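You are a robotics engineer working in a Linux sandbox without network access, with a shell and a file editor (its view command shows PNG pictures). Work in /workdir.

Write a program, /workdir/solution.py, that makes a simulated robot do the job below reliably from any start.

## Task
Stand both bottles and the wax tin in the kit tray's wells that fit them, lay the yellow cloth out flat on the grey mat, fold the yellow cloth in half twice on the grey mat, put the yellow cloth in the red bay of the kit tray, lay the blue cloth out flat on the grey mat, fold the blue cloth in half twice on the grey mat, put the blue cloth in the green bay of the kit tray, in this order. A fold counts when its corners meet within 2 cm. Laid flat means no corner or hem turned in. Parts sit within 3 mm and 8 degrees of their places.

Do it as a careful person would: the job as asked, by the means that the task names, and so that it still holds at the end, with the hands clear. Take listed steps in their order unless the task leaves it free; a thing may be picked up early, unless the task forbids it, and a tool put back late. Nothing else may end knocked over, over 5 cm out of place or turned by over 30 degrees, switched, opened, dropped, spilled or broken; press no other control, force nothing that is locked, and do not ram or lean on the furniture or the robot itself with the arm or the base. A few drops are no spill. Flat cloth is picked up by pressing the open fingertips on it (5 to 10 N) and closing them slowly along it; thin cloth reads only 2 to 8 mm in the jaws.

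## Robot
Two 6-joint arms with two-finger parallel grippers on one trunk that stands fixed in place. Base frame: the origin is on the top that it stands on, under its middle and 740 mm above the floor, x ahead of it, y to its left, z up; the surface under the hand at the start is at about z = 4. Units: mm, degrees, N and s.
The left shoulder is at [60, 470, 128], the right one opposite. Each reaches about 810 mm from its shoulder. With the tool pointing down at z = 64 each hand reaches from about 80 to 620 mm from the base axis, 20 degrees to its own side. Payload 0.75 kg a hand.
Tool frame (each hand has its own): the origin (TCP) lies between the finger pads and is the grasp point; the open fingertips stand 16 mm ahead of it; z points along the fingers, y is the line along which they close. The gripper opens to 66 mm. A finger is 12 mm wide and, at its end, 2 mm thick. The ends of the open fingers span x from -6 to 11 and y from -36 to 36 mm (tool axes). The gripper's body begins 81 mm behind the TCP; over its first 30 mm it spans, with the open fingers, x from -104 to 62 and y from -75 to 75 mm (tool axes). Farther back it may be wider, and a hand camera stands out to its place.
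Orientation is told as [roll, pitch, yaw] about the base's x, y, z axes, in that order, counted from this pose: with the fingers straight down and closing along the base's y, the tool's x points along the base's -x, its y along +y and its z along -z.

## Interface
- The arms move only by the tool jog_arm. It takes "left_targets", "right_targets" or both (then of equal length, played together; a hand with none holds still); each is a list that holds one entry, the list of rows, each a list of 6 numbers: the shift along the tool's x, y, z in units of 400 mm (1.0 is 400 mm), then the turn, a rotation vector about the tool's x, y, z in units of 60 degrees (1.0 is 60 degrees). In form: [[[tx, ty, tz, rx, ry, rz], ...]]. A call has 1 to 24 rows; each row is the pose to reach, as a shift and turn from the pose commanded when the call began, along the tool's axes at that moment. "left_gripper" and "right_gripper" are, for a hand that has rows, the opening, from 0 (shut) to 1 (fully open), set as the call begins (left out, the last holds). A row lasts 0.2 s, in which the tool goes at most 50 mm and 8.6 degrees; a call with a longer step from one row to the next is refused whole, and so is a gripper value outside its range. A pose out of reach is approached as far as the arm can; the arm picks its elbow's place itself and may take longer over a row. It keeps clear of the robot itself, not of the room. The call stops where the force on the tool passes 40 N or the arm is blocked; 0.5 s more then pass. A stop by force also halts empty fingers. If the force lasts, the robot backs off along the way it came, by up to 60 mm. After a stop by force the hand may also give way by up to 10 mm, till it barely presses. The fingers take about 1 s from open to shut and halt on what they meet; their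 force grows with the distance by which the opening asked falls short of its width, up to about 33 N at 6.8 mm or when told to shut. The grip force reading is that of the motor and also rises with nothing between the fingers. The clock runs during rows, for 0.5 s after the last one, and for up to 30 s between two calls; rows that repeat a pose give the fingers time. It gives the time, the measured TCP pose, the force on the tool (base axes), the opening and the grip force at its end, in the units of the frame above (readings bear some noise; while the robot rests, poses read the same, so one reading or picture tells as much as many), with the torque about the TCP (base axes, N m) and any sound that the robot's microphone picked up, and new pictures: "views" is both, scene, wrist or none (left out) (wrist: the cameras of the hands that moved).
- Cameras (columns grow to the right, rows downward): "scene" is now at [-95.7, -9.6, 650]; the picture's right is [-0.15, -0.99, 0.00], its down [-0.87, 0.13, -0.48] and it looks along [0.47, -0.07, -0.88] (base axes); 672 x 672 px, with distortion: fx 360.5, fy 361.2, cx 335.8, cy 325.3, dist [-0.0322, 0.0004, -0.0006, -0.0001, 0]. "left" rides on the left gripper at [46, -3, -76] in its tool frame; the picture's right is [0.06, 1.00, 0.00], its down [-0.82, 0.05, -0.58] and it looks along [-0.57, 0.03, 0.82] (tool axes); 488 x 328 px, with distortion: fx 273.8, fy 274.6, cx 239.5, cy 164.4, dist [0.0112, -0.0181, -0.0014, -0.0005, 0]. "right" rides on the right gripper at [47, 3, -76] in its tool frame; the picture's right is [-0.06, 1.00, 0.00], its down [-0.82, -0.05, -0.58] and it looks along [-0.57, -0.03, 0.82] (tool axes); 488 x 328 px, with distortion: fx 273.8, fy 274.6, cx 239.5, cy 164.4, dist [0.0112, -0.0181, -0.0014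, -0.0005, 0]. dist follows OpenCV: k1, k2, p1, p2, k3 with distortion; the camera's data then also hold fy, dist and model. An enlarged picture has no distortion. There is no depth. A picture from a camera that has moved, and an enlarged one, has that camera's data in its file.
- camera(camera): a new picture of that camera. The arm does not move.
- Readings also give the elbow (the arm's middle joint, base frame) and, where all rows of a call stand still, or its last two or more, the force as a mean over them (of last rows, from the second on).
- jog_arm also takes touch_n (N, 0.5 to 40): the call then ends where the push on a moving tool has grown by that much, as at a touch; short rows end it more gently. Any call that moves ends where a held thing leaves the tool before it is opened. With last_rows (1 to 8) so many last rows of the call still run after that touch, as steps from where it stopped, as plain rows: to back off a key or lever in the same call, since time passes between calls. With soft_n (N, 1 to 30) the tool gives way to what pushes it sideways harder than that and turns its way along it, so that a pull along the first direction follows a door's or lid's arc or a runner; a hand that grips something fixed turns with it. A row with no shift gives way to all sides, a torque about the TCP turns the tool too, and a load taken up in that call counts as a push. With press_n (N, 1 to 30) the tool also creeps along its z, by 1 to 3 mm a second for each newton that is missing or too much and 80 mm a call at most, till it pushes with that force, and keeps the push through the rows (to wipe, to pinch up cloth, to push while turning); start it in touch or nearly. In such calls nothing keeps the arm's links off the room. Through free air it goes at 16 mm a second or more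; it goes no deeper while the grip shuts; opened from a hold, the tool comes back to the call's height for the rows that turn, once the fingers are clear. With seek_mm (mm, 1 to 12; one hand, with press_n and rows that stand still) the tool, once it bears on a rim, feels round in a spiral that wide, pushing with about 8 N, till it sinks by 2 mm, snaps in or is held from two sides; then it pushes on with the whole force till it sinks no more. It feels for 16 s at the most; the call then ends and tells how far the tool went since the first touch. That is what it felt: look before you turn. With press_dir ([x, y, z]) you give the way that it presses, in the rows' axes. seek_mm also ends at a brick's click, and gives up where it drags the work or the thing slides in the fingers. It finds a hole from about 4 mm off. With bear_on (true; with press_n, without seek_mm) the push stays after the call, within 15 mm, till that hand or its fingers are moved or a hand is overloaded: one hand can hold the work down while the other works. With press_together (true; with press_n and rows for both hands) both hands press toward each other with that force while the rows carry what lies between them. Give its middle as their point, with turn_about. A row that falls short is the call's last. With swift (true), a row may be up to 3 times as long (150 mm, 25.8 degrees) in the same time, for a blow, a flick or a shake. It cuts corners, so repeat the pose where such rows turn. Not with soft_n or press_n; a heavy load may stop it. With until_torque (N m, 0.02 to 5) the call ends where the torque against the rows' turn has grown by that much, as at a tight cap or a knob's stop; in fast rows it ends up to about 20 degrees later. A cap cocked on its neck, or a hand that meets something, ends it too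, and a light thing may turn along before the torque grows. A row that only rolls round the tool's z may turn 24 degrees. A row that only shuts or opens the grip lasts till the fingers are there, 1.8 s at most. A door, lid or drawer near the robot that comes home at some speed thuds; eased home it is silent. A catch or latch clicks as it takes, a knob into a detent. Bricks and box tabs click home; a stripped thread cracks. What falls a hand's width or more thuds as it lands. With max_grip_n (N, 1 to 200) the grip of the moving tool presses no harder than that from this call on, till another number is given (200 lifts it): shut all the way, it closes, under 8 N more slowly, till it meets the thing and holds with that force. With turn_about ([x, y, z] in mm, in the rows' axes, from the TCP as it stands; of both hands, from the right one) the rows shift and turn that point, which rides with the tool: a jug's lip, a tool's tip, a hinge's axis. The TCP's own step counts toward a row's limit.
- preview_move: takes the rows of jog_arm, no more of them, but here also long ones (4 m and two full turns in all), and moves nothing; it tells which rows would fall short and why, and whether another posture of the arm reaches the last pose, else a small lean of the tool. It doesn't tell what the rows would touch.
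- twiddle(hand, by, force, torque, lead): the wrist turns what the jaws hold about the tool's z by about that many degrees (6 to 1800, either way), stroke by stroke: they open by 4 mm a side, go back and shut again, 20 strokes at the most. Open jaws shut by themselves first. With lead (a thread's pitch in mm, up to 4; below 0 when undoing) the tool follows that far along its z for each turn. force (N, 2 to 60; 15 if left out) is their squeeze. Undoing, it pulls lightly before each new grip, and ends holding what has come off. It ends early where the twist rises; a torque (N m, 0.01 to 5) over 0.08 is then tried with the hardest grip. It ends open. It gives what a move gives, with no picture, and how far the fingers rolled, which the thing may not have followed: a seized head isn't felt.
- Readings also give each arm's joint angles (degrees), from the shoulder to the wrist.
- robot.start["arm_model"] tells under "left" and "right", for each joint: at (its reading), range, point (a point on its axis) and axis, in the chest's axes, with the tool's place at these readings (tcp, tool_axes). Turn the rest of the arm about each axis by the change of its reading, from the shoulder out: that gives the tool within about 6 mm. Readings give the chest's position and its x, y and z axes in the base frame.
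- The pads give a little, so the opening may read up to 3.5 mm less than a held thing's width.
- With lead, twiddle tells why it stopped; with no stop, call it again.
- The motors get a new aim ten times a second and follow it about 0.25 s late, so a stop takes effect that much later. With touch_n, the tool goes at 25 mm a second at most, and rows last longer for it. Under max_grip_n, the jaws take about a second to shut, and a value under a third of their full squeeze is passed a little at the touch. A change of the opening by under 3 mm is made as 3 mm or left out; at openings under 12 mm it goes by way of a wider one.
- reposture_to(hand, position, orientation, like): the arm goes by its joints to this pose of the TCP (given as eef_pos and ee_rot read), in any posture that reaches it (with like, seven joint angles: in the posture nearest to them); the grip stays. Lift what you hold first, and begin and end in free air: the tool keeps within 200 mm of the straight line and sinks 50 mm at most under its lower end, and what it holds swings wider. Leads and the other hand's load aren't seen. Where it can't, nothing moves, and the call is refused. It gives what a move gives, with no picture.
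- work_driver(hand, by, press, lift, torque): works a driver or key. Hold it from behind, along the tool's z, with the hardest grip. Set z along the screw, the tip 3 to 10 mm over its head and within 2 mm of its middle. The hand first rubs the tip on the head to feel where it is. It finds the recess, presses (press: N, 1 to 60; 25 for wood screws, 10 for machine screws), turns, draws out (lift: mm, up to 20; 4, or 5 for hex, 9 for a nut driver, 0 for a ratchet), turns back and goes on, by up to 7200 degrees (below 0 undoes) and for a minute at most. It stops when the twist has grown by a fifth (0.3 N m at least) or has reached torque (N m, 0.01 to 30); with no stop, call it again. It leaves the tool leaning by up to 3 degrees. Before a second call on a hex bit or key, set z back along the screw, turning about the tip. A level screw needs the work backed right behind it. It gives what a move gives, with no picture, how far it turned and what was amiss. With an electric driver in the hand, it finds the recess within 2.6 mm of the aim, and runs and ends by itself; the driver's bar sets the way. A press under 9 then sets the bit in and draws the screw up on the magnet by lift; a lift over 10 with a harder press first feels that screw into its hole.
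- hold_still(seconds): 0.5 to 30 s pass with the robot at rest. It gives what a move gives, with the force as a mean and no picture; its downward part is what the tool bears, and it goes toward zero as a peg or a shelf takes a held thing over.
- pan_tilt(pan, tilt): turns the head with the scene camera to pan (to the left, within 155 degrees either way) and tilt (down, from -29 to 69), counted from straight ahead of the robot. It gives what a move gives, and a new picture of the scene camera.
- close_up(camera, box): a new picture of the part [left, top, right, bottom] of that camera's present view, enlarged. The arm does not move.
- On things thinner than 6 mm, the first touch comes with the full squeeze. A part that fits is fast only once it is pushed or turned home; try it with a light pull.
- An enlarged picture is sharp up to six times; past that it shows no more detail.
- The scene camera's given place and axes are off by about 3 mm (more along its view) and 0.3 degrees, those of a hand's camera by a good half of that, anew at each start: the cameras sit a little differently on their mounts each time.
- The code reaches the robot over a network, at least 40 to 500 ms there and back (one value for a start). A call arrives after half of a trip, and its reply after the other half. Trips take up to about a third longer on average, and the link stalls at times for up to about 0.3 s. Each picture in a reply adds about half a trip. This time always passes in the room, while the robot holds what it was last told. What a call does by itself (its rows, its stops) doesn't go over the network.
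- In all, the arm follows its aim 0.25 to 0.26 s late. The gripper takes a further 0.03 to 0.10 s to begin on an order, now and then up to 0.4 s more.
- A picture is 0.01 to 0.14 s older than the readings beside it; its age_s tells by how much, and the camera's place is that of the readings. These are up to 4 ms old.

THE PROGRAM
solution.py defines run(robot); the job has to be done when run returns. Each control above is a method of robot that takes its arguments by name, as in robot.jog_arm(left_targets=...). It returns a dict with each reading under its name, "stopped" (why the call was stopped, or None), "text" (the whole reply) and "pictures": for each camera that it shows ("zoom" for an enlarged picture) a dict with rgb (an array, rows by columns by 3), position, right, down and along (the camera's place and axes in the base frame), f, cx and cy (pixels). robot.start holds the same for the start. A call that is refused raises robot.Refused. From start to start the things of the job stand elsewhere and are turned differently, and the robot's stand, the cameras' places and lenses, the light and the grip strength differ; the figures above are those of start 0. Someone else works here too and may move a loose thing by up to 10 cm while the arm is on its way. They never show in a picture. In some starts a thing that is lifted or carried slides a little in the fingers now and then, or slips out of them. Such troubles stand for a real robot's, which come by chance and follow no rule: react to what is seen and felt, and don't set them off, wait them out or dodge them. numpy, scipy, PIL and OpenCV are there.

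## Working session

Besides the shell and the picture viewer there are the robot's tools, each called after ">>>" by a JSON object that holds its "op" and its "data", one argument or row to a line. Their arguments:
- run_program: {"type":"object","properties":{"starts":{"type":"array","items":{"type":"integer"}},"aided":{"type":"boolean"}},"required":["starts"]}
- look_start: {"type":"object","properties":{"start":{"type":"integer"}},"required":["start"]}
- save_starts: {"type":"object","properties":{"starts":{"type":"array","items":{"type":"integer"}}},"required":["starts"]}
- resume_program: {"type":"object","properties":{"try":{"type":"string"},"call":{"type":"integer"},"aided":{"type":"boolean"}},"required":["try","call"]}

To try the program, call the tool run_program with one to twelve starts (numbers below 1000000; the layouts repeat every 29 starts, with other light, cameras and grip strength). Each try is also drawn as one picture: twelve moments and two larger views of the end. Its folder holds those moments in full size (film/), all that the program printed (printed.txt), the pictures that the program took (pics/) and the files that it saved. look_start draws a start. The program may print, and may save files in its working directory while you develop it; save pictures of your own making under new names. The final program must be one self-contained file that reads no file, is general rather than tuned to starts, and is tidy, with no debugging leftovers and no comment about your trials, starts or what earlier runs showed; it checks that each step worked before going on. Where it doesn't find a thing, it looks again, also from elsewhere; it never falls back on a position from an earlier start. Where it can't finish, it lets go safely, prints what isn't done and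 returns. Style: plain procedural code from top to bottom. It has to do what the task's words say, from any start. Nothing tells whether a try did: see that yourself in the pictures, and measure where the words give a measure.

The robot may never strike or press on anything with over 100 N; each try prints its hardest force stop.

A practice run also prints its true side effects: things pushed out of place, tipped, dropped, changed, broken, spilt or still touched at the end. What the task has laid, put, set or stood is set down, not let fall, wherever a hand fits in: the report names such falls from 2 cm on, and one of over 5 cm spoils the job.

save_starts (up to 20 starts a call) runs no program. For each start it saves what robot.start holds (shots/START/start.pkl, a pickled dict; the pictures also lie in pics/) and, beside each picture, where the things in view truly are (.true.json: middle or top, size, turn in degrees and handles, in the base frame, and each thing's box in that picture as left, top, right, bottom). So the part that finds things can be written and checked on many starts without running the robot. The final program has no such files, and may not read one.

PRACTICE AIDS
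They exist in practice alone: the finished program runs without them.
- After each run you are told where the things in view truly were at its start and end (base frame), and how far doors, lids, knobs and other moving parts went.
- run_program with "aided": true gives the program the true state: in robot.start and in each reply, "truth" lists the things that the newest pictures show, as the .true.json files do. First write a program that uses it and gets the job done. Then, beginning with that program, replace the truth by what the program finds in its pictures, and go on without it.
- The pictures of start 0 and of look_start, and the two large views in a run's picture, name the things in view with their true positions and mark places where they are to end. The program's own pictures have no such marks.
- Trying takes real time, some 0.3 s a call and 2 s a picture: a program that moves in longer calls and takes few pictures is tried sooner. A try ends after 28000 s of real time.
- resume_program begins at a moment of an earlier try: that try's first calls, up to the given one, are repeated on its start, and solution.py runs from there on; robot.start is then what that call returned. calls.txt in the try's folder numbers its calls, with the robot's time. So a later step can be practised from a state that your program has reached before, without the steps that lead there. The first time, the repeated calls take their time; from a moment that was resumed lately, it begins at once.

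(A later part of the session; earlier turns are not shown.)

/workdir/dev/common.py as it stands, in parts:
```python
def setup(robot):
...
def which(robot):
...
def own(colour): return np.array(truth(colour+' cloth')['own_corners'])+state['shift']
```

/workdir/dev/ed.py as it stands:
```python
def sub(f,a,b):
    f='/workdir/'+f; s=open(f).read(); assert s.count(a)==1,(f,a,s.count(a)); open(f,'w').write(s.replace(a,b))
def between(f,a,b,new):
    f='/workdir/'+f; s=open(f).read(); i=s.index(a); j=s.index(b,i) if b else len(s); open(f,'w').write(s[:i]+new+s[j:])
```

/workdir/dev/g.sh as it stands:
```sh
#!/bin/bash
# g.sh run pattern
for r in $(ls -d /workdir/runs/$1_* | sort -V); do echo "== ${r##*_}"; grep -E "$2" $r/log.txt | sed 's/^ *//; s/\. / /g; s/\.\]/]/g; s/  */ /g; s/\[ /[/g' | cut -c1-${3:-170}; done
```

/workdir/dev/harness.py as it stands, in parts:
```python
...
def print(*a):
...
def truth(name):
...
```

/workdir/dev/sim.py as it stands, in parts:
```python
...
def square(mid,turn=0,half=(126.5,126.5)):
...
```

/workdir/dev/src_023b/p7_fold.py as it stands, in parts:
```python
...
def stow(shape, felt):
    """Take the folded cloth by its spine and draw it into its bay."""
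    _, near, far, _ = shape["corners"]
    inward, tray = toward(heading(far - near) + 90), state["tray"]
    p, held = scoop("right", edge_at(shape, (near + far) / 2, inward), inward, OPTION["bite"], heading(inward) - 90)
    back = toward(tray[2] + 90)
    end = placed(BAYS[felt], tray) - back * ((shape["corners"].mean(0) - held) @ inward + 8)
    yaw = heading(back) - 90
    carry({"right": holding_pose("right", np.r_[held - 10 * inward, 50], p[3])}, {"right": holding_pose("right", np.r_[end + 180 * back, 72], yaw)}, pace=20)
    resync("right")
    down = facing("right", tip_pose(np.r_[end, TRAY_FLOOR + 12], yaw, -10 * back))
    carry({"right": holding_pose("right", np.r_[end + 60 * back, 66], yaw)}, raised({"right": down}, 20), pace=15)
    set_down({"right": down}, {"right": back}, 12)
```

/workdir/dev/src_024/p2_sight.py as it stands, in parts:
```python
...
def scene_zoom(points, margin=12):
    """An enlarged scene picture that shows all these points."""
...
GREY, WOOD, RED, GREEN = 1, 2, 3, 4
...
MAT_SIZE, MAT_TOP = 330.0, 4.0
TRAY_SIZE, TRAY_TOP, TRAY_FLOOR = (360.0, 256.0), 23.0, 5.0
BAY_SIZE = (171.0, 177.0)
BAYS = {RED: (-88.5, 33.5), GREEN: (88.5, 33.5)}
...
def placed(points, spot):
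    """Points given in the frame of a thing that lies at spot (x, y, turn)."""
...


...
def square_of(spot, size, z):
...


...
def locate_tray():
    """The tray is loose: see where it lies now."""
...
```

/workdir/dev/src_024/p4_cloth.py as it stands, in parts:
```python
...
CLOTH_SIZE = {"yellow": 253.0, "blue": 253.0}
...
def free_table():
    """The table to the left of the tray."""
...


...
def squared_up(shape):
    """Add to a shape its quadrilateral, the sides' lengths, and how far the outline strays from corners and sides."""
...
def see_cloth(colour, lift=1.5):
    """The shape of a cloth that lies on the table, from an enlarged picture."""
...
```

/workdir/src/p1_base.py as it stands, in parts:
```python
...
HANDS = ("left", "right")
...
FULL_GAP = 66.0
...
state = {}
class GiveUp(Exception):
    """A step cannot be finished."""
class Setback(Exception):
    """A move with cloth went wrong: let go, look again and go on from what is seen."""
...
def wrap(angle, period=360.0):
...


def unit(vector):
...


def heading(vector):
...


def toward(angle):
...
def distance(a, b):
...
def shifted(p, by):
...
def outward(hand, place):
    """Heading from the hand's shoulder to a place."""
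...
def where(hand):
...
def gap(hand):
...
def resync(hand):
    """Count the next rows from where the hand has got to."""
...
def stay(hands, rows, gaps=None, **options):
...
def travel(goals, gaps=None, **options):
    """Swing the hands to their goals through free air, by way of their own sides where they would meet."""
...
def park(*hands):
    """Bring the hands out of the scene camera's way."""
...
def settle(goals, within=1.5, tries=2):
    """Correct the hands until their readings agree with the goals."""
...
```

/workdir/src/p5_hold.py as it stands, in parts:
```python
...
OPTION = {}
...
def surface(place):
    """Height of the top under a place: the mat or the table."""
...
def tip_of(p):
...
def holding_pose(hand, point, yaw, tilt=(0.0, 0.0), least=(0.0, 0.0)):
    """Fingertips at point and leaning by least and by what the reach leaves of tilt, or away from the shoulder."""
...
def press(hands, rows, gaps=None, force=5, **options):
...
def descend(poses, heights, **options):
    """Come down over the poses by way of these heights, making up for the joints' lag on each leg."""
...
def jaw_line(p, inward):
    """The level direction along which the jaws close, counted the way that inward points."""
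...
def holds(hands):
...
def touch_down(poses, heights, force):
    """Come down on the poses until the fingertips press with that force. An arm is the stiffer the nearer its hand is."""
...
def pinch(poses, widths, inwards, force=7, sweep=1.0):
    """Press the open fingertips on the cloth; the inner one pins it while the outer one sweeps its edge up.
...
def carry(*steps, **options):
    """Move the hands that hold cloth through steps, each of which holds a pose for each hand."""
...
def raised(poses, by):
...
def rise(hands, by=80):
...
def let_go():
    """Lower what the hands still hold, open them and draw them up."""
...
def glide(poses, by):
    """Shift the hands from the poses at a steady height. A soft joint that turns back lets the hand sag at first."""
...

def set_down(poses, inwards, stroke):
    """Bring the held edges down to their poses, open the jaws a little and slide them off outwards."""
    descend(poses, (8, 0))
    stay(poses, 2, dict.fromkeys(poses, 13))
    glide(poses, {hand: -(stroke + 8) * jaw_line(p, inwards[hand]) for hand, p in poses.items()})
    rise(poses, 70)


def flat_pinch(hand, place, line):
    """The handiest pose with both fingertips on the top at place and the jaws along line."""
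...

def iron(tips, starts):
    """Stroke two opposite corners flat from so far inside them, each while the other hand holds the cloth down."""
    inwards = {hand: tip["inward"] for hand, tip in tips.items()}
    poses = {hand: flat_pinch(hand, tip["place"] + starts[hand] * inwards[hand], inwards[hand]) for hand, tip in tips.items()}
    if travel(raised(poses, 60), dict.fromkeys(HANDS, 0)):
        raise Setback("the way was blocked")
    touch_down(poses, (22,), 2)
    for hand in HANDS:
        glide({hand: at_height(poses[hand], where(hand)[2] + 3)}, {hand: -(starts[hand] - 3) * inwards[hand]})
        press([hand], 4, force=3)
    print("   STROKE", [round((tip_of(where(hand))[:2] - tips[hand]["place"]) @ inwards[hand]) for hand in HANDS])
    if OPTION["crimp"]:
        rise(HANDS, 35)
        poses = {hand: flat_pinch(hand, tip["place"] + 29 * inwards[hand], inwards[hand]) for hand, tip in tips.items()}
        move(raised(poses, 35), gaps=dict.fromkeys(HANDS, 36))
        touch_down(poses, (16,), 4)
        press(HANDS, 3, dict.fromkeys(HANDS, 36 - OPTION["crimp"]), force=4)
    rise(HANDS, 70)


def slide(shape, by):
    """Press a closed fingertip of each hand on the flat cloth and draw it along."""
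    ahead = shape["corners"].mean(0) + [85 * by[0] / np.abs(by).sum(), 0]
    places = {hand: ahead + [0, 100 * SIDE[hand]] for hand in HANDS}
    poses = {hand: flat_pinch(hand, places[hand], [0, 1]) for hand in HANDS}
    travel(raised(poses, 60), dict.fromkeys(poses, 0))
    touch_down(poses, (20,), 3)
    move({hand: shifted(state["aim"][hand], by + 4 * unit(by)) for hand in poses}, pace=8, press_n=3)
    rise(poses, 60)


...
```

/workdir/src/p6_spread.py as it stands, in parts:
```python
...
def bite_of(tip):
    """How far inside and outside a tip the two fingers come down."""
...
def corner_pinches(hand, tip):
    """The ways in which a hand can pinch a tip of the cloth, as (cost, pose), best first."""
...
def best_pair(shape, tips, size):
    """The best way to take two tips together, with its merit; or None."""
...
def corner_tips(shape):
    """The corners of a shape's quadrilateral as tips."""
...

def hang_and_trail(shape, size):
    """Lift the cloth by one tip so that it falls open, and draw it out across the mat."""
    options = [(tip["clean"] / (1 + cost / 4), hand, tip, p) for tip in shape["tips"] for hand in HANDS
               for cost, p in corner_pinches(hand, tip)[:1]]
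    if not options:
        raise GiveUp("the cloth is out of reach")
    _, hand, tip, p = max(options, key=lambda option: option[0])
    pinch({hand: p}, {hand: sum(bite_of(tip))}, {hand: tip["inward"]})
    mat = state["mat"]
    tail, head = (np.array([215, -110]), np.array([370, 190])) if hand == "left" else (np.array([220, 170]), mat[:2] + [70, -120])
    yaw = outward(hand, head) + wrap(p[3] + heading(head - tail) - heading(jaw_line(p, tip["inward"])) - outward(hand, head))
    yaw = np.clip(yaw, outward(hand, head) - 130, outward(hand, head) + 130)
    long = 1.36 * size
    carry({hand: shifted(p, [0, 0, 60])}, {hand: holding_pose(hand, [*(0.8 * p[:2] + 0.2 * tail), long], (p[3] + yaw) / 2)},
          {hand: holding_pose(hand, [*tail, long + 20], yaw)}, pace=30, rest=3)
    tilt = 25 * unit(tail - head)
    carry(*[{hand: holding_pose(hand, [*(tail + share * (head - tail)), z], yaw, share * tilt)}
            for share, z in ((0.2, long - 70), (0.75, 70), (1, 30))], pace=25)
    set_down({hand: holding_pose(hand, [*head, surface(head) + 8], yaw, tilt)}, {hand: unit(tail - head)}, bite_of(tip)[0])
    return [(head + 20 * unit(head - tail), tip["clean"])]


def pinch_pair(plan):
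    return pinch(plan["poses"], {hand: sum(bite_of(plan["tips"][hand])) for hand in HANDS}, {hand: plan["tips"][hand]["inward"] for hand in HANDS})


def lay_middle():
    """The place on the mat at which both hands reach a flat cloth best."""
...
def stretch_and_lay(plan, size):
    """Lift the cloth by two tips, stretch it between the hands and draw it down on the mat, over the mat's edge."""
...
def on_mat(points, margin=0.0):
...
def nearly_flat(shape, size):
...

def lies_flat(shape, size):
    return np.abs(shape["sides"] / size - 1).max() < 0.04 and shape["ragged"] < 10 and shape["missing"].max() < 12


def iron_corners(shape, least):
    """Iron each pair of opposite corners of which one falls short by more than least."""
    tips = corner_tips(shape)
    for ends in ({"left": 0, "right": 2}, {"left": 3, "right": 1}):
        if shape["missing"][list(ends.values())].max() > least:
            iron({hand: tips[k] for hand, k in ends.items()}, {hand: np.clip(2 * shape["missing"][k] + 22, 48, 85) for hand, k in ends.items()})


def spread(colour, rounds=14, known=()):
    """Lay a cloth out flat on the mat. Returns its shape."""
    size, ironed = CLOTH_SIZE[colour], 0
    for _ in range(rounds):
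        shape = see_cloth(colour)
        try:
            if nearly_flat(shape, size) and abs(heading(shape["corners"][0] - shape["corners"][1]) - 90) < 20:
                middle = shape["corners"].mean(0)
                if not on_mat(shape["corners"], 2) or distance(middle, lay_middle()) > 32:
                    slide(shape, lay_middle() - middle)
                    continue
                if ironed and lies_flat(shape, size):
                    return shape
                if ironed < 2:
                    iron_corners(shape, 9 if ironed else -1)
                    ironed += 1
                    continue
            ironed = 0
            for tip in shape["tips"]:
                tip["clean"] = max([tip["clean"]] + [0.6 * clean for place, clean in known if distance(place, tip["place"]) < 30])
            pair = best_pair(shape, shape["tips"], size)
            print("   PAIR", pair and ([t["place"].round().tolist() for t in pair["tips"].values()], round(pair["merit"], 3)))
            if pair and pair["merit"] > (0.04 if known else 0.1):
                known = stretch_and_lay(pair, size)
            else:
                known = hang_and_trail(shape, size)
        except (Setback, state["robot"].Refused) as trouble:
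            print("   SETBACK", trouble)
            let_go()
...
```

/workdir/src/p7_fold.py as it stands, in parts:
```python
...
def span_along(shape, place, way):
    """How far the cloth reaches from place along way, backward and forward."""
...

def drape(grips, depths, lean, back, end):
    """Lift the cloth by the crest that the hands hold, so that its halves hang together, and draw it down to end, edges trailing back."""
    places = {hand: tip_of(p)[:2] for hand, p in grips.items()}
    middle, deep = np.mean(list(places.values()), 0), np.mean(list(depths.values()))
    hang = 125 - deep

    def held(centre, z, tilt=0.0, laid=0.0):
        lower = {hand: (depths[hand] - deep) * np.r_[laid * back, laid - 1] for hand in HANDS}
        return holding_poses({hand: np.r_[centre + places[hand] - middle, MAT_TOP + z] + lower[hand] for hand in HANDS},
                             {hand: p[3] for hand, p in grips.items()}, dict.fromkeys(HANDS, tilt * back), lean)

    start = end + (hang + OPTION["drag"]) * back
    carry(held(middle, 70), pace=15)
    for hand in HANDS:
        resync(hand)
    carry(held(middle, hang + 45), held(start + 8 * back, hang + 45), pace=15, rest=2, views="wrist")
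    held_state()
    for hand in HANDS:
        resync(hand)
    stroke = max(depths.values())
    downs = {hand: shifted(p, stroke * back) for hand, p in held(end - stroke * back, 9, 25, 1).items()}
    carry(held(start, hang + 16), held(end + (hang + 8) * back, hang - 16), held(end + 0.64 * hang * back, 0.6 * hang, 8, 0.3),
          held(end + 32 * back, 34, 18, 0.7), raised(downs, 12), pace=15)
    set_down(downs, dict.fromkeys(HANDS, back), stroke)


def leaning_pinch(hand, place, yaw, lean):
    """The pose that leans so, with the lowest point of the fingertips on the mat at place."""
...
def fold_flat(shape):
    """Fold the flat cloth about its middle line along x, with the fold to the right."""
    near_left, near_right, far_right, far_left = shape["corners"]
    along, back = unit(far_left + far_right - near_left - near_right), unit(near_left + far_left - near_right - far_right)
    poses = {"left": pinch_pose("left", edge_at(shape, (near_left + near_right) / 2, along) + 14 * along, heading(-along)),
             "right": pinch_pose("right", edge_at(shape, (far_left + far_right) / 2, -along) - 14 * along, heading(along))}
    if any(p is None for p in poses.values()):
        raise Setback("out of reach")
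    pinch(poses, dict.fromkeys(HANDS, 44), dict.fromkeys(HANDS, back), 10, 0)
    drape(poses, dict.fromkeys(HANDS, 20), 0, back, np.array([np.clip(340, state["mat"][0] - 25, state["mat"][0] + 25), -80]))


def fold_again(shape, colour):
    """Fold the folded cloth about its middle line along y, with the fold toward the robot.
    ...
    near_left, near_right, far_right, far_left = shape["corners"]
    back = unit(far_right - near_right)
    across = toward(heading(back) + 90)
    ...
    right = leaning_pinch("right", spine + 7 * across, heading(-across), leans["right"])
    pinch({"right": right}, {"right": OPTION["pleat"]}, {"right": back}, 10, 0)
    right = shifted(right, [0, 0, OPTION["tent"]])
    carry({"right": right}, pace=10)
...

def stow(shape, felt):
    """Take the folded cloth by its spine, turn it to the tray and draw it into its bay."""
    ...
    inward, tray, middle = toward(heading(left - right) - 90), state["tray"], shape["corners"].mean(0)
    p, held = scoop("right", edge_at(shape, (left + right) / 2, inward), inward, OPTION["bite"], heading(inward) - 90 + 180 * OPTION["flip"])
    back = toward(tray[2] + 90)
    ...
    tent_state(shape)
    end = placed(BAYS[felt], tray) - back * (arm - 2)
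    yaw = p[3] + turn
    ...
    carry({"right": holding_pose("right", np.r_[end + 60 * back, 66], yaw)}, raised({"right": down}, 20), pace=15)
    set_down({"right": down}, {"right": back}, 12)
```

```bash
cd /workdir; grep -E "stow|STOW" runs/025_start17/log.txt | cut -c1-200 | sed 's/attempt>//; s/  */ /g'; dev/g.sh 025 "stow.*set_down>descend|STOWED" 150 | grep -v == | awk 'NR%3!=1' | sed 's/attempt>stow>set_down>descend>move//'; python3 dev/st.py 2>&1 | head -0; sed -n 1,12p dev/a.py
```

```text
 STOW
#409 stow>scoop>pinch>travel t=830.9 w=3 |r n14 [254.7 -50.6 94.1 -64.8 2.4 1.3] F[-4.5, -7.9, 0.6] g47.9/0.0
#415 stow>scoop>pinch t=838.8 w=10 |r n3 [275.1 -30.4 21.9 -64.2 3.2 2.1] F[-6.4, -8.3, 13.3] g6.3/14.7
#416 stow>scoop>pinch>stay t=840.1 w=6 |r n2 [275.2 -30.2 21.9 -64.2 3.2 2.1] F[-6.1, -7.6, 11.7] g6.3/14.1
#417 stow>carry>move t=844.0 w=25 |r n14 [305.1 -88.2 22.1 -0.7 -0.5 -0.9] F[-3.0, -0.2, 0.1] g3.1/32.6
#418 stow>tent_state>scene_zoom close_up t=None w=5 zoom:25
#419 stow>carry>move t=846.6 w=15 |r n6 [ 316.2 -154.4 73. -1.2 -0.7 -1.3] F[6.7, 8.8, -2.6] g3.1/33.5
#420 stow>carry>move t=850.0 w=18 |r n13 [ 310.2 -325.1 60. -0. 0.8 -9. ] F[-0.1, 1.4, 3.4] g3.1/33.4
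#421 stow>set_down>descend>move t=851.3 w=6 |r n2 [ 309.4 -328.6 41.3 0.1 0.1 -9.7] F[0.2, 1.0, 3.3] g3.1/32.9
#422 stow>set_down>descend>move t=852.5 w=6 |r n2 [ 308.9 -330.1 32.2 -0.4 -0.5 -10.4] F[-3.1, -2.1, 4.7] g3.1/32.4
#423 stow>set_down>stay t=854.4 w=8 |r n2 [ 308.8 -330.1 32.3 -0.5 -0.5 -10.4] F[-0.3, 0.1, -0.6] g13.0/0.0
#424 stow>set_down>glide>move t=855.5 w=4 |r n1 [ 310.1 -334.5 31.5 0. -0.6 -10.2] F[7.4, 4.4, -3.1] g13.0/0.1
#425 stow>set_down>glide>move t=856.5 w=4 |r n1 [ 310.6 -341.3 33.7 -0.1 -0.2 -10.1] F[8.2, 5.2, -2.2] g13.0/0.1
#426 stow>set_down>glide>move t=857.6 w=4 |r n1 [ 309.3 -348.3 33.1 -0.2 0.1 -9.9] F[7.8, 4.9, -2.5] g13.0/0.3
#427 stow>set_down>rise>move t=859.2 w=7 |r n4 [ 307.3 -351. 99.7 -0. -0.1 -10.4] F[0.5, 1.3, -5.6] g13.0/0.3
#428 see_stowed>park>travel t=861.3 w=8 |r n6 [ 236.5 -443. 267.9 9.2 0.2 0.1] F[0.7, 0.5, -4.9] g13.0/0.4
#429 see_stowed>locate_tray>scene_zoom close_up t=None w=2 zoom:26
#430 see_stowed>scene_zoom close_up t=None w=4 zoom:27
 STOWED [12, 18, 21, 35, 40, 41] [140. 149. 176. 154.] 0.09 [[-11.0, -159.0], [-27.0, -102.0], [-137.0, -133.0], [-121.0, -174.0]] 277.0
#232 stow>set_down>descend>move t=449.6 w=7 |r n2 [316.7 -337.6 32.3 -0.2 0 -10.1] F[1.6, 1.1, 4.3] g2.4/20.8
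STOWED [10, 25, 26, 41, 56, 62] [6 16 12 15] 0.28 [[63.0, -76.0], [70.0, 48.0], [-59.0, 45.0], [-51.0, -86.0]] 36.0
#291 stow>set_down>descend>move t=480.8 w=3 |r n2 [308.4 -331.4 32.6 0.1 -0.1 -10.2] F[1.2, 0.6, 5.0] g2.2/33.1
STOWED [4, 27, 28, 46, 64, 65] [6 18 22 11] 0.28 [[78.0, 42.0], [-50.0, 57.0], [-61.0, -83.0], [53.0, -69.0]] 35.0
#268 stow>set_down>descend>move t=463.1 w=3 |r n2 [316 -336.3 33.3 -0.3 -0 -10 ] F[1.3, 1.0, 4.8] g2.2/33.7
STOWED [13, 18, 22, 44, 55, 56] [6 16 13 9] 0.28 [[61.0, -65.0], [68.0, 62.0], [-58.0, 60.0], [-38.0, -82.0]] 33.0
#422 stow>set_down>descend>move t=852.5 w=6 |r n2 [308.9 -330.1 32.2 -0.4 -0.5 -10.4] F[-3.1, -2.1, 4.7] g3.1/32.4
STOWED [12, 18, 21, 35, 40, 41] [140 149 176 154] 0.09 [[-11.0, -159.0], [-27.0, -102.0], [-137.0, -133.0], [-121.0, -174.0]] 277.0
#221 stow>set_down>descend>move t=441.8 w=3 |r n1 [272.3 -370.6 32.7 -0.2 -0.1 -9.9] F[1.6, 0.4, 4.4] g3.1/24.1
STOWED [19, 21, 33, 46, 50, 59] [12 10 6 14] 0.24 [[49.0, -101.0], [81.0, -6.0], [-68.0, 3.0], [-59.0, -92.0]] 45.0
#223 stow>set_down>descend>move t=449.4 w=2 |r n1 [321.8 -333.5 34.5 -0 -0.1 -10 ] F[0.5, 0.6, 5.0] g2.8/4.9
STOWED [21, 21, 22, 34, 34, 42] [12 6 6 9] 0.27 [[59.0, -51.0], [77.0, 55.0], [-68.0, 58.0], [-46.0, -72.0]] 35.0
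#213 stow>set_down>descend>move t=376.2 w=2 |r n2 [315.2 -325.1 32.3 -0 -0.4 -10.4] F[0.9, -1.3, 4.3] g6.5/11.8
STOWED [16, 20, 22, 23, 25, 34] [23 10 24 6] 0.26 [[67.0, -85.0], [47.0, 36.0], [-71.0, 19.0], [-58.0, -91.0]] 35.0
import sys; sys.path.insert(0,'/workdir/dev')
from tips import *
# a.py run fname cols size [starts]: the first see_cloth zoom after each stretch of calls under fname
n,name,cols,S=sys.argv[1],sys.argv[2].split(','),int(sys.argv[3]),int(sys.argv[4]); starts=sys.argv[5:]
ims=[]
for r in runs(n):
    s=r.split('start')[-1]
    if starts and s not in starts: continue
    L=log(r); on=False
    for i,d in enumerate(L):
        if any(x in d['stack'] for x in name) and 'see_cloth' not in d['stack'] and d['what']=='jog_arm': on=[x for x in name if x in d['stack']][-1]
        if on and 'zoom' in d['pictures'] and ('see_cloth' in d['stack'] or 'see_stowed' in d['stack']):
```

```bash
cd /workdir; cp -r src dev/src_025; cd dev; cat > /tmp/e.py <<'E'
from ed import sub, between
sub('src/p5_hold.py','''def set_down(poses, inwards, stroke):
    """Bring the held edges down to their poses, open the jaws a little and slide them off outwards."""
    descend(poses, (8, 0))
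    stay(poses, 2, dict.fromkeys(poses, 13))''','''def set_down(poses, inwards, stroke, width=13):
    """Bring the held edges down to their poses, open the jaws to width and slide them off outwards."""
    descend(poses, (8, 0))
    stay(poses, 2, dict.fromkeys(poses, width))''')
between('src/p5_hold.py','def iron(','def slide(','''def iron(tip, hand, start):
    """Stroke a corner flat from so far inside it, just over the cloth, while the other hand holds the cloth down."""
    other, inward = HANDS[hand == "left"], tip["inward"]
    stroking, holding = flat_pinch(hand, tip["place"] + start * inward, inward), flat_pinch(other, tip["place"] + 280 * inward, inward)
    if travel(raised({hand: stroking, other: holding}, 45), dict.fromkeys(HANDS, 0)):
        raise Setback("the way was blocked")
    touch_down({other: holding}, (20,), 3)
    press([other], 3, force=12, bear_on=True)
    stroking = raised({hand: stroking}, OPTION["iron"])
    descend(stroking, (20, 7, 0))
    z = where(hand)[2] - stroking[hand][2]
    glide(stroking, {hand: -(start - 3) * inward})
    print("   STROKE", round(z, 1), round(where(hand)[2] - stroking[hand][2], 1), round((tip_of(where(hand))[:2] - tip["place"]) @ inward))
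    press([hand], 4, force=3)
    resync(other)
    rise(HANDS, 70)


''')
between('src/p6_spread.py','def hang_and_trail(','def pinch_pair(','''def trail(hand, p, inward, stroke, size):
    """Lift the cloth that a hand has pinched at p so that it falls open, and draw it out across the mat. Returns where the hand let go."""
    mat = state["mat"]
    tail, head = (np.array([215, -110]), np.array([370, 190])) if hand == "left" else (np.array([220, 170]), mat[:2] + [70, -120])
    yaw = outward(hand, head) + wrap(p[3] + heading(head - tail) - heading(jaw_line(p, inward)) - outward(hand, head))
    yaw = np.clip(yaw, outward(hand, head) - 130, outward(hand, head) + 130)
    long = 1.36 * size
    carry({hand: shifted(p, [0, 0, 60])}, {hand: holding_pose(hand, [*(0.8 * p[:2] + 0.2 * tail), long], (p[3] + yaw) / 2)},
          {hand: holding_pose(hand, [*tail, long + 20], yaw)}, pace=30, rest=3)
    tilt = 25 * unit(tail - head)
    carry(*[{hand: holding_pose(hand, [*(tail + share * (head - tail)), z], yaw, share * tilt)}
            for share, z in ((0.2, long - 70), (0.75, 70), (1, 30))], pace=25)
    set_down({hand: holding_pose(hand, [*head, surface(head) + 8], yaw, tilt)}, {hand: unit(tail - head)}, stroke)
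    return head + 20 * unit(head - tail)


def best_single(tips):
    """The hand, the tip and the pose for taking one of the tips."""
    options = [(tip["clean"] / (1 + cost / 4), hand, tip, p) for tip in tips for hand in HANDS for cost, p in corner_pinches(hand, tip)[:1]]
    if not options:
        raise GiveUp("the cloth is out of reach")
    return max(options, key=lambda option: option[0])[1:]


def draw_out(shape, size):
    """Trail the cloth by its best tip."""
    hand, tip, p = best_single(shape["tips"])
    pinch({hand: p}, {hand: sum(bite_of(tip))}, {hand: tip["inward"]})
    return [(trail(hand, p, tip["inward"], bite_of(tip)[0], size), tip["clean"])]


def shake_out(shape, size):
    """Trail a doubled cloth by a pleat of its top layer, so that the layers part."""
    hand, tip, p = best_single([dict(tip, bite=(72.0, -28.0)) for tip in shape["tips"]])
    pinch({hand: p}, {hand: sum(bite_of(tip))}, {hand: tip["inward"]}, 4, 0)
    trail(hand, p, tip["inward"], 20, size)
    return []


''')
between('src/p6_spread.py','def lies_flat(',None,'''def lies_flat(shape, size):
    """An upturned near corner seems to fall shorter than a far one, as the camera sees it aslant."""
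    return np.abs(shape["sides"] / size - 1).max() < 0.04 and shape["ragged"] < 11 and np.all(shape["missing"] < [14, 17, 10, 10])


def spread(colour, doubled=False):
    """Lay a cloth out flat on the mat. Returns its shape."""
    size, known, ironed, area, stalled = CLOTH_SIZE[colour], [], 0, 0.0, 0
    for turn in range(24):
        shape = see_cloth(colour)
        stalled = stalled + 1 if shape["area"] < min(0.68 * size ** 2, area + 0.05 * size ** 2) else 0
        area = shape["area"]
        try:
            if nearly_flat(shape, size) and abs(heading(shape["corners"][0] - shape["corners"][1]) - 90) < 20:
                middle = shape["corners"].mean(0)
                rough = [k for k, corner in enumerate(shape["corners"]) if ironed < 2 and shape["missing"][k] > (10 if ironed else 7)
                         or not ironed and any(distance(corner, place) < 45 for place, _ in known)]
                if not on_mat(shape["corners"], 2) or distance(middle, lay_middle()) > 32:
                    slide(shape, lay_middle() - middle)
                    continue
                if rough:
                    ironed += 1
                    for k in rough:
                        iron(corner_tips(shape)[k], "left" if k in (0, 3) else "right", np.clip(2 * shape["missing"][k] + 22, 48, 85))
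                    continue
                if lies_flat(shape, size):
                    return shape
            ironed = 0
            if stalled > 1 or doubled and turn == 0 and area < 0.6 * size ** 2:
                known, area, stalled = shake_out(shape, size), 0.0, 0
                continue
            for tip in shape["tips"]:
                tip["clean"] = max([tip["clean"]] + [0.6 * clean for place, clean in known if distance(place, tip["place"]) < 30])
            pair = best_pair(shape, shape["tips"], size)
            print("   PAIR", pair and ([t["place"].round().tolist() for t in pair["tips"].values()], round(pair["merit"], 3)))
            known = stretch_and_lay(pair, size) if pair and pair["merit"] > (0.04 if turn else 0.1) else draw_out(shape, size)
        except (Setback, state["robot"].Refused) as trouble:
            print("   SETBACK", trouble)
            let_go()
            known = []
    raise GiveUp(f"the {colour} cloth would not lie flat")
''')
sub('src/p7_fold.py','def drape(grips, depths, lean, back, end):','def drape(grips, depths, lean, back, end, drag, width):')
sub('src/p7_fold.py','start = end + (hang + OPTION["drag"]) * back','start = end + (hang + drag) * back')
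sub('src/p7_fold.py','stroke = max(depths.values())','stroke = min(max(depths.values()), 28)')
sub('src/p7_fold.py','set_down(downs, dict.fromkeys(HANDS, back), stroke)','set_down(downs, dict.fromkeys(HANDS, back), stroke, width)')
sub('src/p7_fold.py','state["mat"][0] + 25), -80]))','state["mat"][0] + 25), -80]), 80, 13)')
between('src/p7_fold.py','    pinch({"right": right}, {"right": OPTION["pleat"]}','def stow(','''    pinch({"right": right}, {"right": 40}, {"right": back}, 10, 0)
    right = shifted(right, [0, 0, 22])
    carry({"right": right}, pace=10)
    for again in (True, True, True, True, False):
        settle({"right": right}, 2.5, 1)
        seen = cloth_shape(scene_zoom(np.insert(shape["outline"], 2, MAT_TOP, 1)), colour, MAT_TOP + 3, free_table())
        ends = span_along(seen or shape, tip_of(where("right"))[:2] + 79 * across, back)
        lacking = OPTION["surplus"] - (length - np.ptp(ends))
        tent_note(ends, length)
        if not again or (lacking < 5 and abs(ends.mean()) < 3):
            break
        right = shifted(right, np.clip(ends.mean(), -12, 12) * back - np.clip(0.8 * lacking, 0, 25) * across)
        carry({"right": right}, pace=6)
    right = where("right")
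    left = leaning_pinch("left", tip_of(right)[:2] + 96 * across + ends.mean() * back, heading(-across), leans["left"])
    left = shifted(left, [0, 0, OPTION["hover"]])
    travel(raised({"left": left}, 70), {"left": FULL_GAP})
    descend({"left": left}, (40, 18, 6, 0))
    print("   HOVER", (tip_of(where("left")) - tip_of(left)).round(1))
    stay(["left"], 6, {"left": 0})
    print("   RIDGE", gap("left"), (tip_of(where("left")) - tip_of(left)).round(1))
    tent_state(shape)
    if not holds(["left"]):
        raise Setback("the ridge was not caught")
    depths = {"left": (length - np.ptp(ends)) / 2 + 16 - OPTION["hover"], "right": 18}
    drape({"left": left, "right": right}, depths, 32, back, np.array([300, (tip_of(left) + tip_of(right))[1] / 2]), OPTION["drag"], 17)


''')
sub('src/p7_fold.py','OPTION["bite"], heading(inward) - 90 + 180 * OPTION["flip"])','OPTION["bite"], heading(inward) - 90)')
sub('src/p7_fold.py','back * (arm - 2)','back * (arm - 8)')
sub('src/p7_fold.py','''    set_down({"right": down}, {"right": back}, 12)
''','''    set_down({"right": down}, {"right": back}, 24, 26)


def see_stowed(colour, felt):
    """The shape of a cloth in or over its bay, or None."""
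    park(*HANDS)
    locate_tray()
    bay = np.r_[placed(BAYS[felt], state["tray"]), state["tray"][2]]
    region = square_of(bay, np.array(BAY_SIZE) + 50, TRAY_TOP)
    shape = cloth_shape(scene_zoom(region), colour, TRAY_FLOOR + 6, region)
    return shape and squared_up(shape)


def take_back(shape, size):
    """Take a cloth out of its bay by a pleat, and trail it across the mat."""
    line = toward(state["tray"][2] + 90)
    p = shifted(flat_pinch("right", shape["middle"], line), [0, 0, TRAY_FLOOR + 4])
    pinch({"right": p}, {"right": 44}, {"right": line}, 4, 0)
    trail("right", p, line, 20, size)
''')
E
python3 /tmp/e.py
cat > e20.py <<'E'
def stowed_note(colour,felt,shape):
    b=placed(BAYS[felt],state['tray']); t=truth(colour+' cloth')
    print('   STOWED',t['lies_open'],(np.array(t['corners'])[:,:2]+state['shift'][:2]-b).round().astype(int).tolist(),t['top_z'],shape and (shape['area']/253**2,shape['sides'].round(),shape['missing'].round()))
def note(tag,colour):
    c=own(colour)[state['order']]; d=lambda i,j,n=3:round(float(np.linalg.norm((c[i]-c[j])[:n])))
    far=[max(d(i,j,n) for i in range(4) for j in range(i)) for n in (2,3)]
    print('   OWN',tag,c.round().astype(int).tolist(),'t=%d'%state['reply']['time'],{'flat':'','one':[d(0,1,2),d(2,3,2)]}.get(tag,far))
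    return max(d(0,1,2),d(2,3,2)) if tag=='one' else far[0]
def tent_note(ends,length):
    c=own(state['colour'])[state['order']]; h=tip_of(where('right'))
    print('   TENT',h.round().tolist(),'S %.0f off %.1f'%(length-np.ptp(ends),ends.mean()),(c[:,:2]-h[:2]).round().astype(int).tolist())
def tent_state(shape):
    m=shape['corners'].mean(0); scene_zoom(np.array([[m[0]+a,m[1]+b,z] for a in (-135,135) for b in (-100,100) for z in (0,50)]))
    c=own(state['colour'])[state['order']]; h=tip_of(where('left'))
    if h[2]<60: print('   GRIP',(c[:,:2]-h[:2]).round().astype(int).tolist(),[round(distance(p,h)) for p in c],[round(distance(p,tip_of(where('right')))) for p in c])
    else: note('turned',state['colour'])
def attempt(colour,felt,doubled):
    shape=spread(colour,doubled)
    c=own(colour); state['order']=[int(np.argmin([distance(p,q) for p in c])) for q in shape['corners']]; note('flat',colour)
    print('   FOLD1'); fold_flat(shape)
    shape=see_cloth(colour,3)
    if note('one',colour)>40: raise Setback('bad fold')
    print('   FOLD2'); fold_again(shape,colour)
    shape=see_cloth(colour,5)
    if note('two',colour)>70: raise Setback('bad fold')
    print('   STOW'); locate_tray(); stow(shape,felt); shape=see_stowed(colour,felt); stowed_note(colour,felt,shape); note('bay',colour)
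    return shape
def run(robot):
    setup(robot); k=which(robot); n=0; shape=None
    for colour,felt,back in (('yellow',RED,0),('blue',GREEN,0),('blue',GREEN,1),('blue',GREEN,1)):
        state['colour']=colour; doubled=False
        while True:
            if state['reply']['time']>820: return
            OPTION.update(iron=(4.5,6.5)[(k//2+n)%2],drag=(70,40)[(k//6+n)%2],hover=(7,12)[(k+n)%2],surplus=(24,34)[(k//3+n//2)%2],bite=(40,30)[k//4%2]); n+=1
            print('   CASE',k,colour,' '.join(f'{a}={b}' for a,b in OPTION.items()))
            try:
                if back and shape: print('   TAKEBACK'); back=0; take_back(shape,253.)
                locate_tray(); shape=attempt(colour,felt,doubled); break
            except (Setback,robot.Refused) as e:
                print('   SETBACK',e); let_go(); doubled=True
            except GiveUp as e:
                print('   GIVEUP',e); let_go(); return
E
cd ..; dev/build.sh dev/keys.py dev/resume.py dev/common.py dev/log1.py dev/e20.py
cat > /tmp/e.py <<'E'
import sys; sys.path.insert(0,'/workdir/dev')
from ed import sub, between
between('dev/sim.py','  OPTION.update(crimp',None,'''  OPTION.update(iron=4.5,drag=70,hover=7,surplus=0,bite=40)
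  for mid,turn in ((m,5),(m+[25,0],-12),(m-[25,15],12)):
    sh=square(mid,turn)
    attempt('iron',lambda:[iron(corner_tips(sh)[k],'left' if k in(0,3) else 'right',60) for k in range(4)])
    attempt('fold1',lambda:fold_flat(sh))
  cloth_shape=lambda *a:None
  for t,turn in ((7,3),(12,-10),(7,10),(7,-5)):
    half=square([np.clip(340,state['mat'][0]-25,state['mat'][0]+25),-40],turn,(126,63))
    OPTION.update(hover=t); attempt('fold2',lambda:fold_again(half,'yellow'))
  pk=square([340,-50],3,(63,63))
  for felt in (RED,GREEN):
    attempt('stow',lambda:stow(pk,felt)); attempt('back',lambda:take_back(square(placed(BAYS[felt],state['tray']),0,(63,63)),253))
  for s in (pk,half): attempt('shake',lambda:shake_out(dict(s,tips=corner_tips(s)),253))
  attempt('draw',lambda:draw_out(dict(s,tips=corner_tips(s)),253))
''')
E
python3 /tmp/e.py; for k in 8 10 5; do python3 dev/sim.py $k | tail -n +2 | cut -c1-200; done
```

```text
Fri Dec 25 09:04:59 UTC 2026
undefined: {'see_stowed', 'take_back'}
[394.11 -12.27  -0.02]
[341.11 -59.08  -0.09]
[389.19 -10.23  -0.13]Traceback (most recent call last):
  File "/tmp/e.py", line 1, in <module>
    from ed import sub, between
ModuleNotFoundError: No module named 'ed'
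Traceback (most recent call last):
  File "/workdir/dev/sim.py", line 40, in <module>
    attempt('iron',lambda:[iron(corner_tips(sh)[k],'left' if k in(0,3) else 'right',60) for k in range(4)])
    ~~~~~~~^^^^^^^^^^^^^^^^^^^^^^^^^^^^^^^^^^^^^^^^^^^^^^^^^^^^^^^^^^^^^^^^^^^^^^^^^^^^^^^^^^^^^^^^^^^^^^^^
  File "/workdir/dev/sim.py", line 28, in attempt
    try: f()
         ~^^
  File "/workdir/dev/sim.py", line 40, in <lambda>
    attempt('iron',lambda:[iron(corner_tips(sh)[k],'left' if k in(0,3) else 'right',60) for k in range(4)])
                           ~~~~^^^^^^^^^^^^^^^^^^^^^^^^^^^^^^^^^^^^^^^^^^^^^^^^^^^^^^^^
TypeError: iron() takes 2 positional arguments but 3 were given
Traceback (most recent call last):
  File "/workdir/dev/sim.py", line 40, in <module>
    attempt('iron',lambda:[iron(corner_tips(sh)[k],'left' if k in(0,3) else 'right',60) for k in range(4)])
    ~~~~~~~^^^^^^^^^^^^^^^^^^^^^^^^^^^^^^^^^^^^^^^^^^^^^^^^^^^^^^^^^^^^^^^^^^^^^^^^^^^^^^^^^^^^^^^^^^^^^^^^
  File "/workdir/dev/sim.py", line 28, in attempt
    try: f()
         ~^^
  File "/workdir/dev/sim.py", line 40, in <lambda>
    attempt('iron',lambda:[iron(corner_tips(sh)[k],'left' if k in(0,3) else 'right',60) for k in range(4)])
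                           ~~~~^^^^^^^^^^^^^^^^^^^^^^^^^^^^^^^^^^^^^^^^^^^^^^^^^^^^^^^^
TypeError: iron() takes 2 positional arguments but 3 were given
Traceback (most recent call last):
  File "/workdir/dev/sim.py", line 40, in <module>
    attempt('iron',lambda:[iron(corner_tips(sh)[k],'left' if k in(0,3) else 'right',60) for k in range(4)])
    ~~~~~~~^^^^^^^^^^^^^^^^^^^^^^^^^^^^^^^^^^^^^^^^^^^^^^^^^^^^^^^^^^^^^^^^^^^^^^^^^^^^^^^^^^^^^^^^^^^^^^^^
  File "/workdir/dev/sim.py", line 28, in attempt
    try: f()
         ~^^
  File "/workdir/dev/sim.py", line 40, in <lambda>
    attempt('iron',lambda:[iron(corner_tips(sh)[k],'left' if k in(0,3) else 'right',60) for k in range(4)])
                           ~~~~^^^^^^^^^^^^^^^^^^^^^^^^^^^^^^^^^^^^^^^^^^^^^^^^^^^^^^^^
TypeError: iron() takes 2 positional arguments but 3 were given
```

```bash
cd /workdir; cat > /tmp/e1.py <<'E'
import sys; sys.path.insert(0,'/workdir/dev')
from ed import sub, between
sub('src/p5_hold.py','''def set_down(poses, inwards, stroke):
    """Bring the held edges down to their poses, open the jaws a little and slide them off outwards."""
    descend(poses, (8, 0))
    stay(poses, 2, dict.fromkeys(poses, 13))''','''def set_down(poses, inwards, stroke, width=13):
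    """Bring the held edges down to their poses, open the jaws to width and slide them off outwards."""
    descend(poses, (8, 0))
    stay(poses, 2, dict.fromkeys(poses, width))''')
between('src/p5_hold.py','def iron(','def slide(','''def iron(tip, hand, start):
    """Stroke a corner flat from so far inside it, just over the cloth, while the other hand holds the cloth down."""
    other, inward = HANDS[hand == "left"], tip["inward"]
    stroking, holding = flat_pinch(hand, tip["place"] + start * inward, inward), flat_pinch(other, tip["place"] + 280 * inward, inward)
    if travel(raised({hand: stroking, other: holding}, 45), dict.fromkeys(HANDS, 0)):
        raise Setback("the way was blocked")
    touch_down({other: holding}, (20,), 3)
    press([other], 3, force=12, bear_on=True)
    stroking = raised({hand: stroking}, OPTION["iron"])
    descend(stroking, (20, 7, 0))
    z = where(hand)[2] - stroking[hand][2]
    glide(stroking, {hand: -(start - 3) * inward})
    print("   STROKE", round(z, 1), round(where(hand)[2] - stroking[hand][2], 1), round((tip_of(where(hand))[:2] - tip["place"]) @ inward))
    press([hand], 4, force=3)
    resync(other)
    rise(HANDS, 70)


''')
between('src/p6_spread.py','def hang_and_trail(','def pinch_pair(','''def trail(hand, p, inward, stroke, size):
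    """Lift the cloth that a hand has pinched at p so that it falls open, and draw it out across the mat. Returns where the hand let go."""
    mat = state["mat"]
    tail, head = (np.array([215, -110]), np.array([370, 190])) if hand == "left" else (np.array([220, 170]), mat[:2] + [70, -120])
    yaw = outward(hand, head) + wrap(p[3] + heading(head - tail) - heading(jaw_line(p, inward)) - outward(hand, head))
    yaw = np.clip(yaw, outward(hand, head) - 130, outward(hand, head) + 130)
    long = 1.36 * size
    carry({hand: shifted(p, [0, 0, 60])}, {hand: holding_pose(hand, [*(0.8 * p[:2] + 0.2 * tail), long], (p[3] + yaw) / 2)},
          {hand: holding_pose(hand, [*tail, long + 20], yaw)}, pace=30, rest=3)
    tilt = 25 * unit(tail - head)
    carry(*[{hand: holding_pose(hand, [*(tail + share * (head - tail)), z], yaw, share * tilt)}
            for share, z in ((0.2, long - 70), (0.75, 70), (1, 30))], pace=25)
    set_down({hand: holding_pose(hand, [*head, surface(head) + 8], yaw, tilt)}, {hand: unit(tail - head)}, stroke)
    return head + 20 * unit(head - tail)


def best_single(tips):
    """The hand, the tip and the pose for taking one of the tips."""
    options = [(tip["clean"] / (1 + cost / 4), hand, tip, p) for tip in tips for hand in HANDS for cost, p in corner_pinches(hand, tip)[:1]]
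    if not options:
        raise GiveUp("the cloth is out of reach")
    return max(options, key=lambda option: option[0])[1:]


def draw_out(shape, size):
    """Trail the cloth by its best tip."""
    hand, tip, p = best_single(shape["tips"])
    pinch({hand: p}, {hand: sum(bite_of(tip))}, {hand: tip["inward"]})
    return [(trail(hand, p, tip["inward"], bite_of(tip)[0], size), tip["clean"])]


def shake_out(shape, size):
    """Trail a doubled cloth by a pleat of its top layer, so that the layers part."""
    hand, tip, p = best_single([dict(tip, bite=(72.0, -28.0)) for tip in shape["tips"]])
    pinch({hand: p}, {hand: sum(bite_of(tip))}, {hand: tip["inward"]}, 4, 0)
    trail(hand, p, tip["inward"], 20, size)
    return []


''')
between('src/p6_spread.py','def lies_flat(',None,'''def lies_flat(shape, size):
    """An upturned near corner seems to fall shorter than a far one, as the camera sees it aslant."""
    return np.abs(shape["sides"] / size - 1).max() < 0.04 and shape["ragged"] < 11 and np.all(shape["missing"] < [14, 17, 10, 10])


def spread(colour, doubled=False):
    """Lay a cloth out flat on the mat. Returns its shape."""
    size, known, ironed, area, stalled = CLOTH_SIZE[colour], [], 0, 0.0, 0
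    for turn in range(24):
        shape = see_cloth(colour)
        stalled = stalled + 1 if shape["area"] < min(0.68 * size ** 2, area + 0.05 * size ** 2) else 0
        area = shape["area"]
        try:
            if nearly_flat(shape, size) and abs(heading(shape["corners"][0] - shape["corners"][1]) - 90) < 20:
                middle = shape["corners"].mean(0)
                rough = [k for k, corner in enumerate(shape["corners"]) if ironed < 2 and shape["missing"][k] > (10 if ironed else 7)
                         or not ironed and any(distance(corner, place) < 45 for place, _ in known)]
                if not on_mat(shape["corners"], 2) or distance(middle, lay_middle()) > 32:
                    slide(shape, lay_middle() - middle)
                    continue
                if rough:
                    ironed += 1
                    for k in rough:
                        iron(corner_tips(shape)[k], "left" if k in (0, 3) else "right", np.clip(2 * shape["missing"][k] + 22, 48, 85))
                    continue
                if lies_flat(shape, size):
                    return shape
            ironed = 0
            if stalled > 1 or doubled and turn == 0 and area < 0.6 * size ** 2:
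                known, area, stalled = shake_out(shape, size), 0.0, 0
                continue
            for tip in shape["tips"]:
                tip["clean"] = max([tip["clean"]] + [0.6 * clean for place, clean in known if distance(place, tip["place"]) < 30])
            pair = best_pair(shape, shape["tips"], size)
            print("   PAIR", pair and ([t["place"].round().tolist() for t in pair["tips"].values()], round(pair["merit"], 3)))
            known = stretch_and_lay(pair, size) if pair and pair["merit"] > (0.04 if turn else 0.1) else draw_out(shape, size)
        except (Setback, state["robot"].Refused) as trouble:
            print("   SETBACK", trouble)
            let_go()
            known = []
    raise GiveUp(f"the {colour} cloth would not lie flat")
''')
sub('src/p7_fold.py','def drape(grips, depths, lean, back, end):','def drape(grips, depths, lean, back, end, drag, width):')
sub('src/p7_fold.py','start = end + (hang + OPTION["drag"]) * back','start = end + (hang + drag) * back')
sub('src/p7_fold.py','stroke = max(depths.values())','stroke = min(max(depths.values()), 28)')
sub('src/p7_fold.py','set_down(downs, dict.fromkeys(HANDS, back), stroke)','set_down(downs, dict.fromkeys(HANDS, back), stroke, width)')
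sub('src/p7_fold.py','state["mat"][0] + 25), -80]))','state["mat"][0] + 25), -80]), 80, 13)')
between('src/p7_fold.py','    pinch({"right": right}, {"right": OPTION["pleat"]}','def stow(','''    pinch({"right": right}, {"right": 40}, {"right": back}, 10, 0)
    right = shifted(right, [0, 0, 22])
    carry({"right": right}, pace=10)
    for again in (True, True, True, True, False):
        settle({"right": right}, 2.5, 1)
        seen = cloth_shape(scene_zoom(np.insert(shape["outline"], 2, MAT_TOP, 1)), colour, MAT_TOP + 3, free_table())
        ends = span_along(seen or shape, tip_of(where("right"))[:2] + 79 * across, back)
        lacking = OPTION["surplus"] - (length - np.ptp(ends))
        tent_note(ends, length)
        if not again or (lacking < 5 and abs(ends.mean()) < 3):
            break
        right = shifted(right, np.clip(ends.mean(), -12, 12) * back - np.clip(0.8 * lacking, 0, 25) * across)
        carry({"right": right}, pace=6)
    right = where("right")
    left = leaning_pinch("left", tip_of(right)[:2] + 96 * across + ends.mean() * back, heading(-across), leans["left"])
    left = shifted(left, [0, 0, OPTION["hover"]])
    travel(raised({"left": left}, 70), {"left": FULL_GAP})
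    descend({"left": left}, (40, 18, 6, 0))
    print("   HOVER", (tip_of(where("left")) - tip_of(left)).round(1))
    stay(["left"], 6, {"left": 0})
    print("   RIDGE", gap("left"), (tip_of(where("left")) - tip_of(left)).round(1))
    tent_state(shape)
    if not holds(["left"]):
        raise Setback("the ridge was not caught")
    depths = {"left": (length - np.ptp(ends)) / 2 + 16 - OPTION["hover"], "right": 18}
    drape({"left": left, "right": right}, depths, 32, back, np.array([300, (tip_of(left) + tip_of(right))[1] / 2]), OPTION["drag"], 17)


''')
sub('src/p7_fold.py','OPTION["bite"], heading(inward) - 90 + 180 * OPTION["flip"])','OPTION["bite"], heading(inward) - 90)')
sub('src/p7_fold.py','back * (arm - 2)','back * (arm - 8)')
sub('src/p7_fold.py','''    set_down({"right": down}, {"right": back}, 12)
''','''    set_down({"right": down}, {"right": back}, 24, 26)


def see_stowed(colour, felt):
    """The shape of a cloth in or over its bay, or None."""
    park(*HANDS)
    locate_tray()
    bay = np.r_[placed(BAYS[felt], state["tray"]), state["tray"][2]]
    region = square_of(bay, np.array(BAY_SIZE) + 50, TRAY_TOP)
    shape = cloth_shape(scene_zoom(region), colour, TRAY_FLOOR + 6, region)
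    return shape and squared_up(shape)


def take_back(shape, size):
    """Take a cloth out of its bay by a pleat, and trail it across the mat."""
    line = toward(state["tray"][2] + 90)
    p = shifted(flat_pinch("right", shape["middle"], line), [0, 0, TRAY_FLOOR + 4])
    pinch({"right": p}, {"right": 44}, {"right": line}, 4, 0)
    trail("right", p, line, 20, size)
''')
E
python3 /tmp/e1.py;  dev/build.sh dev/keys.py dev/resume.py dev/common.py dev/log1.py dev/e20.py; for k in 8 10 5; do python3 dev/sim.py $k 2>&1| tail -n +2 | cut -c1-200; done; grep -n -i "wood\|hue" src/p4_cloth.py
```

```text
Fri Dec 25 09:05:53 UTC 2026
undefined: set()
[394.11 -12.27  -0.02]
iron clear 70 rows 226 cpu 1.2 [] 
fold1 clear 26 rows 138 cpu 0.9 [] 
iron clear 70 rows 216 cpu 1.1 [] 
fold1 clear 30 rows 142 cpu 0.6 [] 
iron clear 70 rows 216 cpu 1.0 [] 
fold1 clear 32 rows 136 cpu 0.8 [] 
fold2 clear 22 rows 142 cpu 0.4 [('left', array([286.,   7.,  25., -87.,  30., -30.]), array([-70.,  18.,  48.]), 218), ('left', array([286.,   7.,  25., -87.,  30., -30.]), array([-70.,  18.,  48.]),
fold2 clear 36 rows 145 cpu 0.5 [] 
fold2 clear 22 rows 140 cpu 0.4 [] 
fold2 clear 34 rows 145 cpu 0.5 [] 
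stow clear 362 rows 88 cpu 0.2 [] 
back clear 176 rows 123 cpu 0.3 [] 
stow clear 362 rows 100 cpu 0.2 [] 
back clear 176 rows 126 cpu 0.3 [] 
shake clear 176 rows 122 cpu 0.5 [] 
shake clear 176 rows 124 cpu 0.7 [] 
draw clear 176 rows 124 cpu 0.7 [] 
[341.11 -59.08  -0.09]
iron clear 70 rows 226 cpu 1.2 [] 
fold1 clear 23 rows 138 cpu 0.6 [] 
iron clear 70 rows 226 cpu 1.3 [] 
fold1 clear 42 rows 139 cpu 0.6 [] 
iron clear 70 rows 216 cpu 0.9 [] 
fold1 clear 27 rows 144 cpu 0.6 [] 
fold2 clear 34 rows 144 cpu 0.4 [('right', array([279., -98.,  26., -87.,   8.,  32.]), array([ 43.,  17., 101.]), 270)] 
fold2 clear 36 rows 147 cpu 0.7 [] 
fold2 clear 22 rows 141 cpu 0.6 [] 
fold2 clear 34 rows 147 cpu 0.4 [] 
stow clear 362 rows 93 cpu 0.2 [] 
back clear 175 rows 121 cpu 0.3 [] 
stow clear 362 rows 94 cpu 0.3 [] 
back clear 175 rows 123 cpu 0.3 [] 
shake clear 175 rows 121 cpu 0.6 [] 
shake clear 175 rows 123 cpu 0.6 [] 
draw clear 175 rows 123 cpu 0.7 [] 
[389.19 -10.23  -0.13]
iron clear 70 rows 226 cpu 1.2 [] 
fold1 clear 27 rows 138 cpu 0.7 [] 
iron clear 70 rows 216 cpu 1.2 [] 
fold1 clear 30 rows 141 cpu 0.7 [] 
iron clear 70 rows 216 cpu 1.0 [] 
fold1 clear 17 rows 137 cpu 0.6 [] 
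fold2 clear 34 rows 143 cpu 0.5 [] 
fold2 clear 36 rows 146 cpu 0.5 [] 
fold2 clear 23 rows 139 cpu 0.4 [('right', array([ 284., -100.,   26.,  -80.,    9.,   34.]), array([54., 18., 83.]), 271)] 
fold2 clear 34 rows 144 cpu 0.5 [] 
stow clear 362 rows 88 cpu 0.2 [] 
back clear 176 rows 123 cpu 0.3 [] 
stow clear 362 rows 98 cpu 0.2 [] 
back clear 176 rows 126 cpu 0.2 [] 
shake clear 176 rows 122 cpu 0.6 [] 
shake clear 176 rows 124 cpu 0.9 [] 
draw clear 176 rows 124 cpu 0.7 [] 
22:    _, hue, saturation, value = balanced(camera)
24:        mask = (hue > 34) & (hue < 85) & (saturation > 0.24) & (value > 0.15)
26:        mask = (hue > 195) & (hue < 240) & (saturation > 0.22) & (value > 0.12)
```

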